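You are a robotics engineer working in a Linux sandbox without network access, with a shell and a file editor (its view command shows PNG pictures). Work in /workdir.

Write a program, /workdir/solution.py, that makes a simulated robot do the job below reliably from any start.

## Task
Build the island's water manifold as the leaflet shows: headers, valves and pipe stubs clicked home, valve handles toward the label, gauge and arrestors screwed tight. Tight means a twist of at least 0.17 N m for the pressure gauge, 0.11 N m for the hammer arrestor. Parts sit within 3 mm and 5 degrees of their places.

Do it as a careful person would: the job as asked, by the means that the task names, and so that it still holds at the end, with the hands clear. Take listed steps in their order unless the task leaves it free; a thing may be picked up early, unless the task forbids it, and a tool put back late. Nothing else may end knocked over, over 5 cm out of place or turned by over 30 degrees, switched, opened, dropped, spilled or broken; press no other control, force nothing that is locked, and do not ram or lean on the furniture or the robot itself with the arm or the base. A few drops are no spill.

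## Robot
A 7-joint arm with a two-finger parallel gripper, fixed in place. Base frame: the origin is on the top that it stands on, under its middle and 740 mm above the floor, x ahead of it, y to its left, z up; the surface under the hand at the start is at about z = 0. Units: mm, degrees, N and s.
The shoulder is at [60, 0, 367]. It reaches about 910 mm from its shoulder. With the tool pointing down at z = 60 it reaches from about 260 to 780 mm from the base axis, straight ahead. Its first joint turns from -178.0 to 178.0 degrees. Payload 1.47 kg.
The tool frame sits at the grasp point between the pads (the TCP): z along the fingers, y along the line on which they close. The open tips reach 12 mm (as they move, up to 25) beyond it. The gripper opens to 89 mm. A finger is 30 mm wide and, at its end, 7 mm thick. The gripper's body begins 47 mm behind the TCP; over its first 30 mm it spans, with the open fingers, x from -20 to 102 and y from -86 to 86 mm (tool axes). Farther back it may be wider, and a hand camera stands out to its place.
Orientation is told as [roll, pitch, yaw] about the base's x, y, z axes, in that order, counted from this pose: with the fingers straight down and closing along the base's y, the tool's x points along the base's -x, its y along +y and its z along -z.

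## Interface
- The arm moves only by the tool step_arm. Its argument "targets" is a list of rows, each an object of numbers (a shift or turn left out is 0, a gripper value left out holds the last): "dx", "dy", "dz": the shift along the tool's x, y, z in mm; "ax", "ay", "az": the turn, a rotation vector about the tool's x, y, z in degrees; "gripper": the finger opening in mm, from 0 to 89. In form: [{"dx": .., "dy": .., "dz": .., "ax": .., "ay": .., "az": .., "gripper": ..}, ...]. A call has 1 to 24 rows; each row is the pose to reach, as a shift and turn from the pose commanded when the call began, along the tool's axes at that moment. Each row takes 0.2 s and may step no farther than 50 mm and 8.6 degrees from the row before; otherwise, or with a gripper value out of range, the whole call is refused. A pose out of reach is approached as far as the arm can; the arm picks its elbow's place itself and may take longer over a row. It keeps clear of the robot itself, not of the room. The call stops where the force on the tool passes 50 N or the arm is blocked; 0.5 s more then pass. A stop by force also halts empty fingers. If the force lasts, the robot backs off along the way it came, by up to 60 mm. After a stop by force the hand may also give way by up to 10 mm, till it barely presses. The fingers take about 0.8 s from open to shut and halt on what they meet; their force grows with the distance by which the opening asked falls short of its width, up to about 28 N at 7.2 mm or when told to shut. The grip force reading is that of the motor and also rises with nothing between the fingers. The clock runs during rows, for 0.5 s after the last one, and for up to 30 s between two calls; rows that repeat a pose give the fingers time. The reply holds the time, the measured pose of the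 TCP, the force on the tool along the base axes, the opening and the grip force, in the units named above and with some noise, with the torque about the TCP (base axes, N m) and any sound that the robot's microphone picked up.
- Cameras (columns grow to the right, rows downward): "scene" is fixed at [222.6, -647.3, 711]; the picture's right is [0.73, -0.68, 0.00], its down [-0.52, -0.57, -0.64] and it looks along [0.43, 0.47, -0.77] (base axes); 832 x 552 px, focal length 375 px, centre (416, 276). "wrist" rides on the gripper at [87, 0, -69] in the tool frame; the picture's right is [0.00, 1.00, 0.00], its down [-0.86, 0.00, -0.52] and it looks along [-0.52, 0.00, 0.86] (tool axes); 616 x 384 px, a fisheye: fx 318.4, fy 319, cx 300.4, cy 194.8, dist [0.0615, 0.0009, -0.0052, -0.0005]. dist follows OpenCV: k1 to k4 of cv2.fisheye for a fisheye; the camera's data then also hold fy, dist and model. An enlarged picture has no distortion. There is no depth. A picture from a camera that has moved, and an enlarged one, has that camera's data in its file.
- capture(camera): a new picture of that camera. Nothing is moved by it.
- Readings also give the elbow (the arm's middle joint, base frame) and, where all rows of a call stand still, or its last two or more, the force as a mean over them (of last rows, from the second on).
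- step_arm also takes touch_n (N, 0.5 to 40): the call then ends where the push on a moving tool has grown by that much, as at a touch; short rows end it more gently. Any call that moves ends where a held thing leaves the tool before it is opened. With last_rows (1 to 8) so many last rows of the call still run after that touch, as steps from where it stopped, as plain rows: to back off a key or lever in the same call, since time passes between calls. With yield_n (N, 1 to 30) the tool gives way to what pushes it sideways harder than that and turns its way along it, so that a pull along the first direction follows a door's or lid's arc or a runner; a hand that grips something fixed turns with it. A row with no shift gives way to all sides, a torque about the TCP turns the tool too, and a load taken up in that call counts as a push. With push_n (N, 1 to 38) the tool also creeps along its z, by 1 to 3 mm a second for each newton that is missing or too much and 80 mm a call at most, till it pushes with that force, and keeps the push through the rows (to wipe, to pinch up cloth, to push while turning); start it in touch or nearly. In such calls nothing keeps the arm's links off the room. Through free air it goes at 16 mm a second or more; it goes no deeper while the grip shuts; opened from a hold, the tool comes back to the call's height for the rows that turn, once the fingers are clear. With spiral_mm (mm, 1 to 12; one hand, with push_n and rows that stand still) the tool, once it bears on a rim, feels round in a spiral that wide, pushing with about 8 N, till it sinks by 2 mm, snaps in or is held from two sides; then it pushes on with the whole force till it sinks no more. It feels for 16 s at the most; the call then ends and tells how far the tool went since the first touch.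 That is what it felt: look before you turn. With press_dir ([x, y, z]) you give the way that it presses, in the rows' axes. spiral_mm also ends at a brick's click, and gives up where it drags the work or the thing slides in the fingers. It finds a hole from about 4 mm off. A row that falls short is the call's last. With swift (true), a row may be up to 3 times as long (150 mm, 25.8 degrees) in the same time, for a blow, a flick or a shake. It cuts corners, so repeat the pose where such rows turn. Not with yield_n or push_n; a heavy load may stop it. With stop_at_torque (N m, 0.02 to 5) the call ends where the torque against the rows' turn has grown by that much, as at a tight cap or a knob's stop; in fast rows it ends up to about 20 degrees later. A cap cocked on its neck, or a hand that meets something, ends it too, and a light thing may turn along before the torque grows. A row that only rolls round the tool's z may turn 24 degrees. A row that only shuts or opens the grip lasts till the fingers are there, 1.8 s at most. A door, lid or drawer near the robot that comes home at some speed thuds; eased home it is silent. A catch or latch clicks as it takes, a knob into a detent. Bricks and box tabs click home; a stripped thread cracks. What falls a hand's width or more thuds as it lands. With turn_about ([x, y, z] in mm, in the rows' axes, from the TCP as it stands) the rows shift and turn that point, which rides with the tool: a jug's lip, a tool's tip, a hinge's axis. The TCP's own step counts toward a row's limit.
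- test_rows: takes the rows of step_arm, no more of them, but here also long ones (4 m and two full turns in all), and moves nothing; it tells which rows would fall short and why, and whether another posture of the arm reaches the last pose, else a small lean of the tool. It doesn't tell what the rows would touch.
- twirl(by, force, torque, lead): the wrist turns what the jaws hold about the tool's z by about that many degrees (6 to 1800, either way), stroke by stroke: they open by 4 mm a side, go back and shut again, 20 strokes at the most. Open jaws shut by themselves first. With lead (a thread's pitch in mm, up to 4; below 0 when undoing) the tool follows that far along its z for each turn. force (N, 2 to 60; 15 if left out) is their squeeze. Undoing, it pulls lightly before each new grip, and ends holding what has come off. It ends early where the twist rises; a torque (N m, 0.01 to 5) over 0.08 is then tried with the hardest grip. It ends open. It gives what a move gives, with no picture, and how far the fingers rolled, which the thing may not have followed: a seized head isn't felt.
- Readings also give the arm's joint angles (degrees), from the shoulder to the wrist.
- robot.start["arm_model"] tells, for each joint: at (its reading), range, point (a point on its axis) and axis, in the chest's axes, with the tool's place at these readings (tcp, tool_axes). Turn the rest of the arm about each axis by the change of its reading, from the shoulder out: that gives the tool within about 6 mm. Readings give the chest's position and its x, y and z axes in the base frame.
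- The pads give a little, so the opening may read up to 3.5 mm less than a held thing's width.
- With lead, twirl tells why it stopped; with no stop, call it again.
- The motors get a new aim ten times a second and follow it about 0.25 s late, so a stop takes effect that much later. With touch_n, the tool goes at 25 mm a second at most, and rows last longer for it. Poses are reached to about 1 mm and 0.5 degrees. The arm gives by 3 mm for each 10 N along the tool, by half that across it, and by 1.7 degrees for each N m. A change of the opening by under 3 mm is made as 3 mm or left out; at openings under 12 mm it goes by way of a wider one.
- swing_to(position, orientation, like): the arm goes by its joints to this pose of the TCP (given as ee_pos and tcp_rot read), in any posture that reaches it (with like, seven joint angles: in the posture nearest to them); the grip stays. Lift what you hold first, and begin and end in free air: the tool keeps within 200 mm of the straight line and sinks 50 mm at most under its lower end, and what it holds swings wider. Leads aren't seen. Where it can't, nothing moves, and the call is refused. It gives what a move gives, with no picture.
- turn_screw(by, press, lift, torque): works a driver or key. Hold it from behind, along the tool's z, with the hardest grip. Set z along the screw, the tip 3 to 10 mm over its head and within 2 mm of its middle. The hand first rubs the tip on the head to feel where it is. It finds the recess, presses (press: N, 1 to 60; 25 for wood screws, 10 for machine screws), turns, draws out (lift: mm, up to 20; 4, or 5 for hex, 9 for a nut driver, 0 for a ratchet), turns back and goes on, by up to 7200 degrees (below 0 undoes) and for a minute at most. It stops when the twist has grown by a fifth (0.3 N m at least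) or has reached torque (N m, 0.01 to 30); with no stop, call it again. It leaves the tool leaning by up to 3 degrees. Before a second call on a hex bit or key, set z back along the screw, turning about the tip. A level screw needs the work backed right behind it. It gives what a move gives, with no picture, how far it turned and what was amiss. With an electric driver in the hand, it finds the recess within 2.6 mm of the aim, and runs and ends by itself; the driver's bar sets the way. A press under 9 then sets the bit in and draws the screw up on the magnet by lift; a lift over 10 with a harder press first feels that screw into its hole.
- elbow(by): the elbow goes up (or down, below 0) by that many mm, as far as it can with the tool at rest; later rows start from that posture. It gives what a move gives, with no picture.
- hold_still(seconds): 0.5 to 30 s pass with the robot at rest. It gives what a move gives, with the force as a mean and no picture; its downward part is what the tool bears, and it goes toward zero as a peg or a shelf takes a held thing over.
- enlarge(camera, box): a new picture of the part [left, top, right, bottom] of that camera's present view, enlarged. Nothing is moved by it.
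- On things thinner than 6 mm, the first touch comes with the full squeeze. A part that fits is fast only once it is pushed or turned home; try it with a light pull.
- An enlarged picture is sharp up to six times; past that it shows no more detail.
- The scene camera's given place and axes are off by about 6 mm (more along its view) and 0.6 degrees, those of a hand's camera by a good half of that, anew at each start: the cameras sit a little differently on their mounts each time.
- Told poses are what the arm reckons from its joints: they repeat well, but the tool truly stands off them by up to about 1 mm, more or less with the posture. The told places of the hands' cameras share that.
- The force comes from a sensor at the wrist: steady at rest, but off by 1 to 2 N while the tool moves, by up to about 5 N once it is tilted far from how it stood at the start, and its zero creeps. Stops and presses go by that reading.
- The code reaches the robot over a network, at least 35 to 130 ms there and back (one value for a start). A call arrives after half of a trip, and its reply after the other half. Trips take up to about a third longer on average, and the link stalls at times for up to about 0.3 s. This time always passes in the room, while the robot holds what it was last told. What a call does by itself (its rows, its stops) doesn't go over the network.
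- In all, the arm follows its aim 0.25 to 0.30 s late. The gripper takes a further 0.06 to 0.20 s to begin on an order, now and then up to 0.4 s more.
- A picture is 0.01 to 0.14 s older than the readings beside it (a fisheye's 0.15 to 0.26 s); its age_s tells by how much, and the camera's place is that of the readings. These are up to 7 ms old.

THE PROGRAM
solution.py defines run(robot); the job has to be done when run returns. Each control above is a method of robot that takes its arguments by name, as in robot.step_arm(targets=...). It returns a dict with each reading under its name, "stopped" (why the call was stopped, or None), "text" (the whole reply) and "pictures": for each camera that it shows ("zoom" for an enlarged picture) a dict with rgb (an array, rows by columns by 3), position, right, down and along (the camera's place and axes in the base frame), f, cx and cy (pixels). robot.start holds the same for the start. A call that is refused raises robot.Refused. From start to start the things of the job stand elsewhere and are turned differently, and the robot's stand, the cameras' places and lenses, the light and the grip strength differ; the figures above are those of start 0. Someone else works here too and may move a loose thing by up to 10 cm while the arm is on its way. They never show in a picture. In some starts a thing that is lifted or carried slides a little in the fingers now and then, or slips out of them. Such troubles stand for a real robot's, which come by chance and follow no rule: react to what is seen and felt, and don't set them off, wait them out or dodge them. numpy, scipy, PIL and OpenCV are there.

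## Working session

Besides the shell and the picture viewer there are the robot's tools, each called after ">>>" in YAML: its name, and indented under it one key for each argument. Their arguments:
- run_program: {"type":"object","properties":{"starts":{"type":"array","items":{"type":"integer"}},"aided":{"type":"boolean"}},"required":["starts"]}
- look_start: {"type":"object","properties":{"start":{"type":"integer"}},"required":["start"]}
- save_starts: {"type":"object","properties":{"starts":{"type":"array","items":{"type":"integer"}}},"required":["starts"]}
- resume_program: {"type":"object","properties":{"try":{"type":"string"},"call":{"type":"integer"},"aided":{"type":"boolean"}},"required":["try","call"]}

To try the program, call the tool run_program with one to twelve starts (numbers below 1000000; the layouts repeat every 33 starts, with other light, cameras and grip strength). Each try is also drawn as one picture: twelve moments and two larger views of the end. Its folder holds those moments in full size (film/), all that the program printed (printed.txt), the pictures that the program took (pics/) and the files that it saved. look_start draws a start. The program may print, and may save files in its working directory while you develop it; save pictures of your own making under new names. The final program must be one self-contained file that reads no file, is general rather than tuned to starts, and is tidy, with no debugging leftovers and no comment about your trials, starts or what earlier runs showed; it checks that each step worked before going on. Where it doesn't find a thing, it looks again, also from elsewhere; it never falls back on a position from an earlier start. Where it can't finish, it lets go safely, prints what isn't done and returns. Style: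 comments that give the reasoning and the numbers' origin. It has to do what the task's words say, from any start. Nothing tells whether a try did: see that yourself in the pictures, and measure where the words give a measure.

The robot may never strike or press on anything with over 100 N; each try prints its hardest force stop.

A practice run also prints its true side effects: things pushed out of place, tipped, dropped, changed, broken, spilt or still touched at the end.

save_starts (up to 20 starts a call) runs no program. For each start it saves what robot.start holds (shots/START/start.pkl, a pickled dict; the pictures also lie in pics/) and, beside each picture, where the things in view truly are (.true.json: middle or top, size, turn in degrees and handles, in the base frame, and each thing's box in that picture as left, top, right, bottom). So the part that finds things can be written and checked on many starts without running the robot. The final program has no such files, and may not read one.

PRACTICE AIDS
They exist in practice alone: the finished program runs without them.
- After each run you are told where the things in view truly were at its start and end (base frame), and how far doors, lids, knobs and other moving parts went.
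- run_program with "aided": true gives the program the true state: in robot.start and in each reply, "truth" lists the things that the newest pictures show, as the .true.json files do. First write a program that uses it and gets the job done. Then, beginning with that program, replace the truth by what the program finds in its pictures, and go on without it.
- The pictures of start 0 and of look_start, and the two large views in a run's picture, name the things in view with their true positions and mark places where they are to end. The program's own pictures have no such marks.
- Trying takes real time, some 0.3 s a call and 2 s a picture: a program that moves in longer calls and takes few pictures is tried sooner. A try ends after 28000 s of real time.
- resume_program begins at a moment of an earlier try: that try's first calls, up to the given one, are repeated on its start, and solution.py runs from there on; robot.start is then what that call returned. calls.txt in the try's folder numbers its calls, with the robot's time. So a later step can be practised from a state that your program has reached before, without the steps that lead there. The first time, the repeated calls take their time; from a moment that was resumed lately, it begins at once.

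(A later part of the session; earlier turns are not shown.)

```bash
cd /workdir && ls && ls src dev && wc -l src/*.py && grep -n "def refit" -A75 src/*.py | head -160
```

```text
RESUME
__pycache__
dev
log.txt
pics
runs
shots
solution.py
src
start0
dev:
RESUME_last.txt
base0.py
build.py
cal0.py
channel.py
core0.py
det.py
edit.py
ev.py
exp.sh
extreme.py
final_v1.py
final_v2.py
final_v3.py
final_v4.py
fix0.npy
fix0b.npy
hold.py
holds.py
ins.py
kin0.py
lg
lib.py
lint.py
mont.py
near.py
plan0.py
planning_low_carry.py
planning_with_pushing.py
py
replay.py
replay2.py
replay3.py
replay4.py
replay5.py
replay6.py
replay7.py
resume_channel.txt
resume_drops.txt
resume_gauge.txt
resume_header154.txt
resume_headerdrops.txt
resume_last.txt
resume_leaning.txt
resume_pile.txt
rig.py
sb
show.py
slips.py
src_v3
src_v3c
src_v4
strip.py
vis0.py

src:
00_about.py
05_debug.py
10_geometry.py
20_models.py
30_vision.py
35_search.py
40_kinematics.py
45_grasps.py
50_planning.py
60_arm.py
70_bench.py
80_job.py
    12 src/00_about.py
    42 src/05_debug.py
   141 src/10_geometry.py
   182 src/20_models.py
   296 src/30_vision.py
   484 src/35_search.py
   115 src/40_kinematics.py
    98 src/45_grasps.py
   390 src/50_planning.py
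   217 src/60_arm.py
   388 src/70_bench.py
   519 src/80_job.py
  2884 total
src/35_search.py:391:def refit(views, thing, others, level):
src/35_search.py-392-    """A loose thing's pose and support: resting on this level, unless it clearly leans on something."""
src/35_search.py-393-    kind, start = thing.kind, thing.pose
src/35_search.py-394-    if kind.name == "valve":
src/35_search.py-395-        start = seek_handle(views, kind, start, resting_freedoms(kind, start, 0.5), others)
src/35_search.py-396-    T = at_rest(kind, start, level)
src/35_search.py-397-    flat, flat_met = fit(views, kind.solids, T, resting_freedoms(kind, T, 0.5), 7, others)
src/35_search.py-398-    if flat_met > 0.62 and abs(T[2, 3] - thing.place[2]) < 3:
src/35_search.py-399-        return flat, flat_met
src/35_search.py-400-    starts, freedoms = [start], resting_freedoms(kind, start, 4)
src/35_search.py-401-    if kind.name == "header":
src/35_search.py-402-        # One that leans is rolled about its tube and stands on an edge. A fit follows that by some 6 degrees.
src/35_search.py-403-        rolled = [start @ turn(X, roll) for roll in range(-48, 49, 12)]
src/35_search.py-404-        starts += [shifted(T, Z * (level - carry(T, kind.corners)[:, 2].min())) for T in rolled]
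src/35_search.py-405-        freedoms.append((start[:3, 0], start[:3, 3], 6))
src/35_search.py-406-    fits = [fit(views, kind.solids, start, freedoms, 7, others) for start in starts]
src/35_search.py-407-    if thing.fallen and kind.name in HOLDS:
src/35_search.py-408-        fits += propped_fits(views, kind, T, level, others)
src/35_search.py-409-    tipped, met = max(fits, key=lambda entry: entry[1])
src/35_search.py-410-    # One that has fallen may hang over the board's edge.
src/35_search.py-411-    above_bench = carry(tipped, kind.corners)[:, 2].min() > (-4 if thing.fallen else level - 2)
src/35_search.py-412-    return (tipped, met) if above_bench and met > flat_met + 0.15 else (flat, flat_met)
src/35_search.py-413-
src/35_search.py-414-
src/35_search.py:415:def refit_built(views, kind, T, others):
src/35_search.py-416-    """The pose and support of a part that should be at T, in its seat."""
src/35_search.py-417-    middle = T[:3, 3]
src/35_search.py-418-    freedoms = [(X, None, 2), (Y, None, 2), (Z, None, 2), (X, middle, 1), (Y, middle, 1), (Z, middle, 0.3)]
src/35_search.py-419-    if kind.name == "header":
src/35_search.py-420-        # One that has missed its clips lies on their lips, somewhat along them.
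src/35_search.py-421-        starts = [T @ pose(shift) for shift in ((0, 0, 0), (-7, 0, 6), (7, 0, 6))]
src/35_search.py-422-        fits = [fit(views, kind.solids, start, freedoms, 6, others) for start in starts]
src/35_search.py-423-        return max(fits, key=lambda entry: entry[1])
src/35_search.py-424-    if kind.name == "stub":
src/35_search.py-425-        # It has some 3 degrees of play about its foot.
src/35_search.py-426-        freedoms = [(axis, None, 1) for axis in (X, Y, Z)] + [(axis, middle - Z * 40, 3) for axis in (X, Y)]
src/35_search.py-427-    if kind.name != "valve":
src/35_search.py-428-        return fit(views, kind.solids, T, freedoms, 6, others)
src/35_search.py-429-    T = seek_handle(views, kind, T, freedoms, others)
src/35_search.py-430-    others = others + [(kind.solids[:3], T)]
src/35_search.py-431-    freedoms = [(T[:3, 2], T[:3, 3], 5), (X, None, 1), (Y, None, 1), (Z, None, 1)]
src/35_search.py-432-    T = fit(views, kind.solids[3:], T, freedoms, 2.5, others, True)[0]
src/35_search.py-433-    # The handle's bar is the proof, as a stub may hide the body. In full view it has some 40 points.
src/35_search.py-434-    return T, support([Outline(view, kind.solids[4:], T, others).search(1.5) for view in views], T, 35)
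src/35_search.py-435-
src/35_search.py-436-
src/35_search.py:437:def refit_held(views, kind, T, width, others):
src/35_search.py-438-    """The pose of a part in the fingers that should be at T, or None if it can't be made out.
src/35_search.py-439-
src/35_search.py-440-    Between the pads it can slide, tip about the closing line, and roll about its own axis. The
src/35_search.py-441-    first view is the wrist's, which looks along the plane of these moves and hardly sees depth.
src/35_search.py-442-    """
src/35_search.py-443-    across, closing, along = views[0].carrier[:3, :3].T
src/35_search.py-444-    pads = carry(views[0].carrier, Z * (fingertip(width) - 8))
src/35_search.py-445-    lengthwise = 0 if kind.name == "header" else 2
src/35_search.py-446-
src/35_search.py-447-    def attempt(start, slack):
src/35_search.py-448-        freedoms = [(across, None, slack), (along, None, slack), (closing, None, 0.5),
src/35_search.py-449-                    (closing, pads, 1.5 * slack), (across, pads, 0.3), (along, pads, 0.3)]
src/35_search.py-450-        rolling = [] if kind.round else [(start[:3, lengthwise], start[:3, 3], slack)]
src/35_search.py-451-        fitted, share = fit(views, kind.solids, start, freedoms + rolling, 2.5 * slack, others, True)
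src/35_search.py-452-        return rim_length(views, kind.solids, fitted, others, True), share, fitted
src/35_search.py-453-
src/35_search.py-454-    (length, share, fitted), least = attempt(T, 1), 0.33
src/35_search.py-455-    note("  hold", kind, "still", length, share, off(T, fitted))  #DBG
src/35_search.py-456-    if share < 0.72:
src/35_search.py-457-        ahead, aside = T[:3, lengthwise], np.cross(closing, T[:3, lengthwise])
src/35_search.py-458-        starts = [turn(closing, tip, pads) @ shifted(T, ahead * slide)
src/35_search.py-459-                  for tip, slide in itertools.product((0, -12, 12, -26, 26), (0, -8, 8))]
src/35_search.py-460-        starts += [shifted(T, np.array([ahead, aside]).T @ heading(bearing)[:2] * slide)
src/35_search.py-461-                   for slide, step in ((7, 60), (14, 45)) for bearing in range(90, 450, step)]
src/35_search.py-462-        slid = max((attempt(start, 3) for start in starts), key=lambda entry: entry[0])
src/35_search.py-463-        note("  hold", kind, "slid", *slid[:2], off(T, slid[2]))  #DBG
src/35_search.py-464-        # The freer fit always gains a little by chance; a true slide gains half as much again.
src/35_search.py-465-        if slid[0] > 1.2 * length + 15:
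src/35_search.py-466-            length, share, fitted = attempt(slid[2], 2)
src/35_search.py-467-            least = 0.6  # among so many tries, a wrong one may reach a half
src/35_search.py-468-    if share < least:
src/35_search.py-469-        return None
src/35_search.py-470-    # The pictures and the plan of the grasp are each good to about 0.7 mm.
src/35_search.py-471-    moved = np.linalg.norm(carry(fitted, kind.corners) - carry(T, kind.corners), axis=1).mean()
src/35_search.py-472-    return blend(T, fitted, 0.5 + 0.5 * ramp(moved, 1.5, 3.5))
src/35_search.py-473-
src/35_search.py-474-
src/35_search.py-475-def bench_grey(pictures):
src/35_search.py-476-    """The camera's colour cast, from the grey bench that fills most of the pictures' middles."""
src/35_search.py-477-    rgb = np.vstack([cv2.blur(np.float32(rgb), (5, 5))[60:-60:4, 120:-120:4].reshape(-1, 3)
src/35_search.py-478-                     for rgb in pictures])
src/35_search.py-479-    rgb = rgb[(rgb.min(1) > 35) & (rgb.max(1) < 235)]
src/35_search.py-480-    tints = rgb / rgb.mean(1, keepdims=True)
src/35_search.py-481-    grey = np.ones(3)
src/35_search.py-482-    for spread in (0.4, 0.25, 0.15, 0.1):
src/35_search.py-483-        grey = np.median(tints[np.ptp(tints / grey, axis=1) < spread], axis=0)
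src/35_search.py-484-    return grey
```

```bash
cd /workdir && cat RESUME && diff -ru dev/src_v4 src | head -500
```

```text
c8f32400168fca912cd8f33a2e603482  solution.py
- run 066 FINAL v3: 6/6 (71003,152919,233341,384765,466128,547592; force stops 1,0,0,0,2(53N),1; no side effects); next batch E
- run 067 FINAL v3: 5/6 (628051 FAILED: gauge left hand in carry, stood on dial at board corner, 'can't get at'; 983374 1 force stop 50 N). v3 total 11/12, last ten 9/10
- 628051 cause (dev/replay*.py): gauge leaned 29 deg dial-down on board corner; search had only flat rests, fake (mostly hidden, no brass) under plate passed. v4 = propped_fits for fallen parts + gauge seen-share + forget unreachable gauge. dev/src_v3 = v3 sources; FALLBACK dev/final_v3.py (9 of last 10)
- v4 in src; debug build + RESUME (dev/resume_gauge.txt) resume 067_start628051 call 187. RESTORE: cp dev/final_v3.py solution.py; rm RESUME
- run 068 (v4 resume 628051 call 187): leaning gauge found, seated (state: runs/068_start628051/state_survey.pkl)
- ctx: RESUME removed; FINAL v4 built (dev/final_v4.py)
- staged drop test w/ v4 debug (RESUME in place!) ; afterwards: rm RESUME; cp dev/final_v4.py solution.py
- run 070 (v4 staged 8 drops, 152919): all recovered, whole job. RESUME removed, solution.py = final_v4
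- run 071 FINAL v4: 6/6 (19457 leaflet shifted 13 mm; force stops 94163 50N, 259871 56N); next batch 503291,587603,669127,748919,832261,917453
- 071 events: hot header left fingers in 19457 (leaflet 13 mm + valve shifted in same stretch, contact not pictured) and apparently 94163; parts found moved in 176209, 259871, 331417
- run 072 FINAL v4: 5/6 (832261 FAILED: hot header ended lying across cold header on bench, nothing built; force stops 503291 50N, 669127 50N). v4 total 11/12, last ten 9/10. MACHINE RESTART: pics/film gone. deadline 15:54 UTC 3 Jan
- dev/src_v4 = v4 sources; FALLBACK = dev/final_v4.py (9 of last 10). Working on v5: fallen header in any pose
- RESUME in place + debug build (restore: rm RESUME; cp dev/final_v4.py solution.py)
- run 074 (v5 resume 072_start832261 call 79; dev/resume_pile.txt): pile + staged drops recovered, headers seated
/workdir/runs/060_start144477/state_survey.pkl
job = Job(arm.robot); arm = job.arm
job.survey(520)
steps = leaflet_steps(job.things[0]); rng = np.random.default_rng(int(abs(job.board[1, 3]) * 100))
for t in job.things:
    if t.kind.name == "header" and t.raised: job.forget(t)
def attempt(f, *a):
    for k in range(5):
        try: return f(*a) or True
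        except (Setback, arm.robot.Refused) as e:
            note("SETBACK", f.__name__, e, "t", _N[0]); job.recover()
            for t in job.things: t.mishaps += t.fallen and t.kind is a[0]
def take(kind):
    job.restock(KINDS if job.traces else [kind])
    if not job.loose(kind): raise Setback("not found")
    t = job.loose(kind)[0]; seat = [q[0] for q in steps[0] if q[0].kind is kind][0]
    note("FOUND", kind, t.place, "x", t.pose[:3, 0].round(2).tolist(), "z", t.pose[:3, 2].round(2).tolist(), "raised", t.raised, "t", _N[0])
    for k in range(4):
        if job.fetch(seat, t): break
    else: raise Setback("not fetched")
    job.bring(seat.goals, 56, seat.bearer); note("OVER SEAT", kind, "t", _N[0])
def drop(kind, name):
    t = job.held; targets = [o for o in job.others(t) if o.kind.name == name]
    for k in range(30):
        o = targets[rng.integers(len(targets))]; p = o.points[rng.integers(len(o.points))]; p = (p + o.place) / 2 if name != "board" else p
        T = pose((p[0], p[1], o.points[:, 2].max() + 60)) @ turn(Z, rng.uniform(0, 360)) @ turn(X, rng.uniform(-35, 35)) @ pose(X * rng.uniform(-45, 45))
        space = job.space(); put = space.put(Grasp(inverse(job.hold), 28, 0), [(0, T)], arm.joints)
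        if put and space.gaps(carry(T, kind.points), 20).min() >= 20:
            job.travel(put[2].joints); arm.settle(put[2].tool); note("STAGED DROP", kind, "on", name, T[:3, 3], "t", _N[0])
            arm.grip(50); arm.grip(0); job.recover(); return
    raise Setback("no drop")
for colour, name in (("red", "gauge holder"), ("red", "board"), ("red", "header"), ("red", "board")):
    if attempt(take, HEADERS[colour]):
        try: drop(HEADERS[colour], name)
        except (Setback, arm.robot.Refused) as e: note("SETBACK staging", e); job.recover()
job.build(steps[:1]); job.stand_back()
print([(str(q[0].kind), q[0].done, q[0].setbacks) for q in steps[0]])
diff -ru dev/src_v4/05_debug.py src/05_debug.py
--- dev/src_v4/05_debug.py	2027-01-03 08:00:41.415554954 +0000
+++ src/05_debug.py	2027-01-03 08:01:06.804939466 +0000
@@ -35,3 +35,8 @@
     seats = [s for qs in steps for q in qs for s in q]  #DBG
     for s, (part, done) in zip(seats, d["seats"]): s.part, s.done = part and job.things[part], done  #DBG
     exec(script, dict(globals(), job=job, steps=steps, seats=seats, arm=job.arm))  #DBG
+def keep_look(job, view, tag=""):  #DBG
+    ok, png = cv2.imencode(".png", np.uint8(view.picture["rgb"]))  #DBG
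+    pack = lambda ts: [(KINDS.index(t.kind), t.pose, t.built, t.fallen) for t in ts]  #DBG
+    pickle.dump(dict(tag=tag, t=_N[0], png=png, picture={k: v for k, v in view.picture.items() if k != "rgb"}, tool=view.carrier, width=job.arm.width, mount=job.arm.wrist.mount, grey=job.arm.wrist.grey, things=pack(job.things), phantoms=pack(job.phantoms)), open("looks.pkl", "ab"))  #DBG
+    return view  #DBG
diff -ru dev/src_v4/35_search.py src/35_search.py
--- dev/src_v4/35_search.py	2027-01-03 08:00:41.415565714 +0000
+++ src/35_search.py	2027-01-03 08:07:04.438691174 +0000
@@ -164,6 +164,48 @@
                 yield fitted, met
 
 
+def stray_patches(views, colour, known):
+    """The places of patches of this colour that belong to no known thing, each from where two lines of sight cross."""
+    explained = [([solid for solid in thing.kind.solids if solid.colour == colour], thing.pose) for thing in known]
+    sights, crossings, places = [], [], []
+    for view in views:
+        stray = np.uint8((colour_share(colour, view.smooth) > 0.5) & ~view.covered(explained))
+        _, _, stats, middles = cv2.connectedComponentsWithStats(cv2.morphologyEx(stray, cv2.MORPH_OPEN, np.ones((4, 4))))
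+        sizes = np.linalg.norm(view.on_level(middles, 0) - view.eye, axis=1) / view.focal[0]  # of a pixel
+        areas = stats[:, cv2.CC_STAT_AREA] * sizes ** 2
+        # A collar shows 600 square mm from above, and up to three times that from aslant and close by.
+        sights += [(view.eye, ray) for ray in view.rays(middles[(areas > 200) & (areas < 3000)])]
+    for (eye, ray), (other_eye, other_ray) in itertools.combinations(sights, 2):
+        spread = np.linalg.norm(np.cross(ray, other_ray))
+        depths = np.linalg.lstsq(np.column_stack([ray, -other_ray]), other_eye - eye, rcond=None)[0]
+        here, there = eye + ray * depths[0], other_eye + other_ray * depths[1]
+        # A patch's middle is good to some 5 mm, which at 8 degrees between the lines is 35 mm of depth.
+        if spread > 0.14 and np.linalg.norm(here - there) < 12 and -20 < here[2] < 150:
+            crossings.append(((np.linalg.norm(here - there) + 5) / spread, (here + there) / 2))
+    for _, place in sorted(crossings, key=lambda entry: entry[0]):
+        if all(np.linalg.norm(place - old) > 40 for old in places):
+            places.append(place)
+    return places
+
+
+def collar_fits(views, kind, known):
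+    """(pose, support) pairs for a header in any pose, as when it lies across other things: its collars give its axis."""
+    first, last = np.array(CLIPS[kind.colour]) - HEADER_MIDDLE[kind.colour]
+    for one, other in itertools.permutations(stray_patches(views, kind.colour, known), 2):
+        if abs(np.linalg.norm(other - one) - (last - first)) > 20:
+            continue
+        middle, along = (one + other) / 2, unit(other - one)
+        T = frame(middle, Z - along * along[2], along) @ pose(-X * (first + last) / 2)
+        seeing, others = best_views(views, kind, T, 3), neighbours(known, kind, T)
+        swaying = [(axis, point, 10) for axis in T[:3, 1:3].T for point in (None, middle)]
+        note("  collars", kind, one, other)  #DBG
+        T = fit(seeing, kind.solids[:1], T, swaying, 12, others)[0]  # the bare tube looks the same at any roll
+        rolled = sorted((T @ turn(X, roll) for roll in range(0, 360, 10)),
+                        key=lambda start: -rim_length(seeing, kind.solids, start, others))
+        for start in rolled[:4]:
+            yield fit(seeing, kind.solids, start, swaying + [(along, None, 10), (along, middle, 10)], 7, others)
+
+
 class Thing:
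     """A thing that has been seen. Once built in, it is no longer free to be anywhere else."""
 
@@ -185,6 +227,11 @@
     def points(self):
         return carry(self.pose, self.kind.points)
 
+    @property
+    def raised(self):
+        """Whether its middle is higher than it would be, turned about like this, on the bare bench."""
+        return self.place[2] > at_rest(self.kind, self.pose, 0)[2, 3] + 5
+
     def gap(self, points):
         """How far each point lies outside the thing."""
         own = carry(inverse(self.pose), points)
@@ -295,6 +342,10 @@
             T, level = thing.pose, BOARD_TOP * over_board(boards[0].pose, thing.place)
             for entry in propped_fits(best_views(views, kind, T, 3), kind, T, level, neighbours(known, kind, T)):
                 enter(*entry)
+    if kind.name == "header" and (fallen or not best(LIKELY)):
+        # Where it lies over known things its colours are struck out, so the support stands in for the likeness.
+        checked += [(2 * met, Thing(kind, T, fallen=True)) for T, met in collar_fits(views, kind, known)]
+        note("  merits", sorted((round(m, 2) for m, _ in checked), reverse=True)[:8])  #DBG
     found = best(least)
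     for view in views:
         view.strike_out(found)
@@ -356,7 +407,8 @@
     if thing.fallen and kind.name in HOLDS:
         fits += propped_fits(views, kind, T, level, others)
     tipped, met = max(fits, key=lambda entry: entry[1])
-    above_bench = carry(tipped, kind.corners)[:, 2].min() > level - 2
+    # One that has fallen may hang over the board's edge.
+    above_bench = carry(tipped, kind.corners)[:, 2].min() > (-4 if thing.fallen else level - 2)
     return (tipped, met) if above_bench and met > flat_met + 0.15 else (flat, flat_met)
 
 
diff -ru dev/src_v4/45_grasps.py src/45_grasps.py
--- dev/src_v4/45_grasps.py	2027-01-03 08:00:41.415600724 +0000
+++ src/45_grasps.py	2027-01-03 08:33:36.317771483 +0000
@@ -68,14 +68,18 @@
 @functools.cache
 def header_grasps(kind):
     """Holds on the tube. Its weight and its two clips both have their middle near x = 5."""
+    rolls = [0, 180] + [side * roll for roll in (20, 38, 52, 62, 75, 90, 128, 150) for side in (-1, 1)]
     found = []
-    for x, roll, pitch, flip in itertools.product(
-            (5, -6, -18, 18, 30, 41, 55, -35), (0, -20, 20, -38, 38, -52, 52, -62, 62, -75, 75, -90, 90, -128, 128),
-            (0, -20, 20, -35, 35), (1, -1)):
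-        hold = turn(X, roll) @ turn(Y, -90) @ slanted(90 + pitch, -x, 6 if roll % 90 == 0 else 3, 28.4, flip)
+    for x, roll, pitch, depth, flip in itertools.product(
+            (5, -6, -18, 18, 30, 41, 55, -35), rolls, (0, -20, 20, -35, 35), (10, 6, 3), (1, -1)):
+        # The farther the tips pass the axis, the safer the hold; but slanting ones soon meet the bench.
+        if (depth == 10 and abs(roll) + abs(pitch) > 20) or (depth == 3 and roll % 90 == 0):
+            continue
+        hold = turn(X, roll) @ turn(Y, -90) @ slanted(90 + pitch, -x, depth, 28.4, flip)
         # The camera can't make out what comes nearer than 45 mm.
         near = np.linalg.norm(kind.points - carry(hold, CAMERA[:3, 3]), axis=1).min()
-        found.append(Grasp(hold, 28.4, abs(x - 5) / 30 + abs(pitch) / 40 + abs(roll) / 50 + ramp(near, 45, 25)))
+        cost = abs(x - 5) / 30 + abs(pitch) / 40 + abs(roll) / 50 + ramp(near, 45, 25) + ramp(depth, 10, 2) ** 2
+        found.append(Grasp(hold, 28.4, cost))
     return found
 
 
diff -ru dev/src_v4/50_planning.py src/50_planning.py
--- dev/src_v4/50_planning.py	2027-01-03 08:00:41.415640384 +0000
+++ src/50_planning.py	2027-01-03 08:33:36.318301584 +0000
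@@ -259,12 +259,14 @@
             places = []
             for T in self.perches(kind, spot):
                 onward = self.transfer(Thing(kind, T), goals, first=True) if goals else (0,)
-                places.append((onward[0] if onward else DEAD_END + 5 * stir.random(), T))
-                if onward and kind.name == "header" and T[2, 2] > 0.9:
-                    # Let go short of upright, it drops onto its feet; it would stay leaning at 37 degrees.
+                cost = onward[0] if onward else DEAD_END + 5 * stir.random()
+                places.append((cost, T))
+                # A header is rolled a quarter turn at a time: from its back to its side, and on to its feet.
+                if kind.name == "header" and (onward if T[2, 2] > 0.9 else thing.pose[2, 2] < -0.3):
+                    # Let go short of that, it drops the rest of the way; it would stay leaning at 37 degrees.
                     for lean in (-22, -14, 14, 22):
                         leaning = kind.resting(pose(rotation=T[:3, :3]) @ turn(X, lean))
-                        places.append((onward[0] + abs(lean) / 20, pose(spot) @ leaning))
+                        places.append((cost + abs(lean) / 20, pose(spot) @ leaning))
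             plan = self.transfer(thing, places)
             if plan and (not best or plan[0] < best[0][0]):
                 best = plan, places
diff -ru dev/src_v4/70_bench.py src/70_bench.py
--- dev/src_v4/70_bench.py	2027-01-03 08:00:41.415689024 +0000
+++ src/70_bench.py	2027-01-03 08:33:36.318822304 +0000
@@ -56,6 +56,7 @@
                     self.travel(joints)
                     if arm.width < 85:
                         arm.grip(89)
+                    if self.phantoms and not radius: return keep_look(self, arm.look())  #DBG
                     return arm.look(point, radius) if radius else arm.look()
         raise Setback("no place to look from")
 
@@ -197,7 +198,7 @@
             self.review([view], [thing for thing in self.things if np.linalg.norm(thing.place - view.eye) < 560])
             view.strike_out(self.things)
             views.append(view)
-            self.add_missing(views[-2:])
+            self.add_missing(views[-2:], LIKELY if len(views) > 1 else SURE)  # one view leaves the depth open
         self.traces.clear()
 
     def inspect(self, thing):
diff -ru dev/src_v4/80_job.py src/80_job.py
--- dev/src_v4/80_job.py	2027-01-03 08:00:41.415704104 +0000
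+++ src/80_job.py	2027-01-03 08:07:04.438589063 +0000
@@ -81,8 +81,9 @@
         pairs = [(seat, thing) for seat in seats for thing in self.loose(seat.kind)]
         if not pairs:
             raise Setback(f"no {seats[0].kind} can be found")
-        # One that has fallen onto the board goes first: each part that is built in takes room from the hand.
-        pairs = [(seat, thing) for seat, thing in pairs if self.level(thing) and thing.mishaps < 6] or pairs
+        # One that has fallen onto something goes first: it may pin another down, and on the board
+        # each part that is built in takes room from the hand.
+        pairs = [(seat, thing) for seat, thing in pairs if thing.raised and thing.mishaps < 6] or pairs
         best = (np.inf, min(pairs, key=lambda pair: pair[1].mishaps))
         for seat, thing in pairs:
             plan = self.space(thing).transfer(thing, seat.goals)
@@ -419,7 +420,7 @@
 
     def reclaim(self, seat):
         """Looks whether a part that has got lost is in its seat after all, or lies on it."""
-        thing = Thing(seat.kind, shifted(seat.pose, Z * 6 * (seat.setbacks // 2 % 3)))
+        thing = Thing(seat.kind, shifted(seat.pose, Z * 6 * (seat.setbacks // 2 % 3)), fallen=True)
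         thing.mishaps = int(seat.setbacks)
         self.things.append(thing)  # the hand keeps clear of it meanwhile
         try:
```

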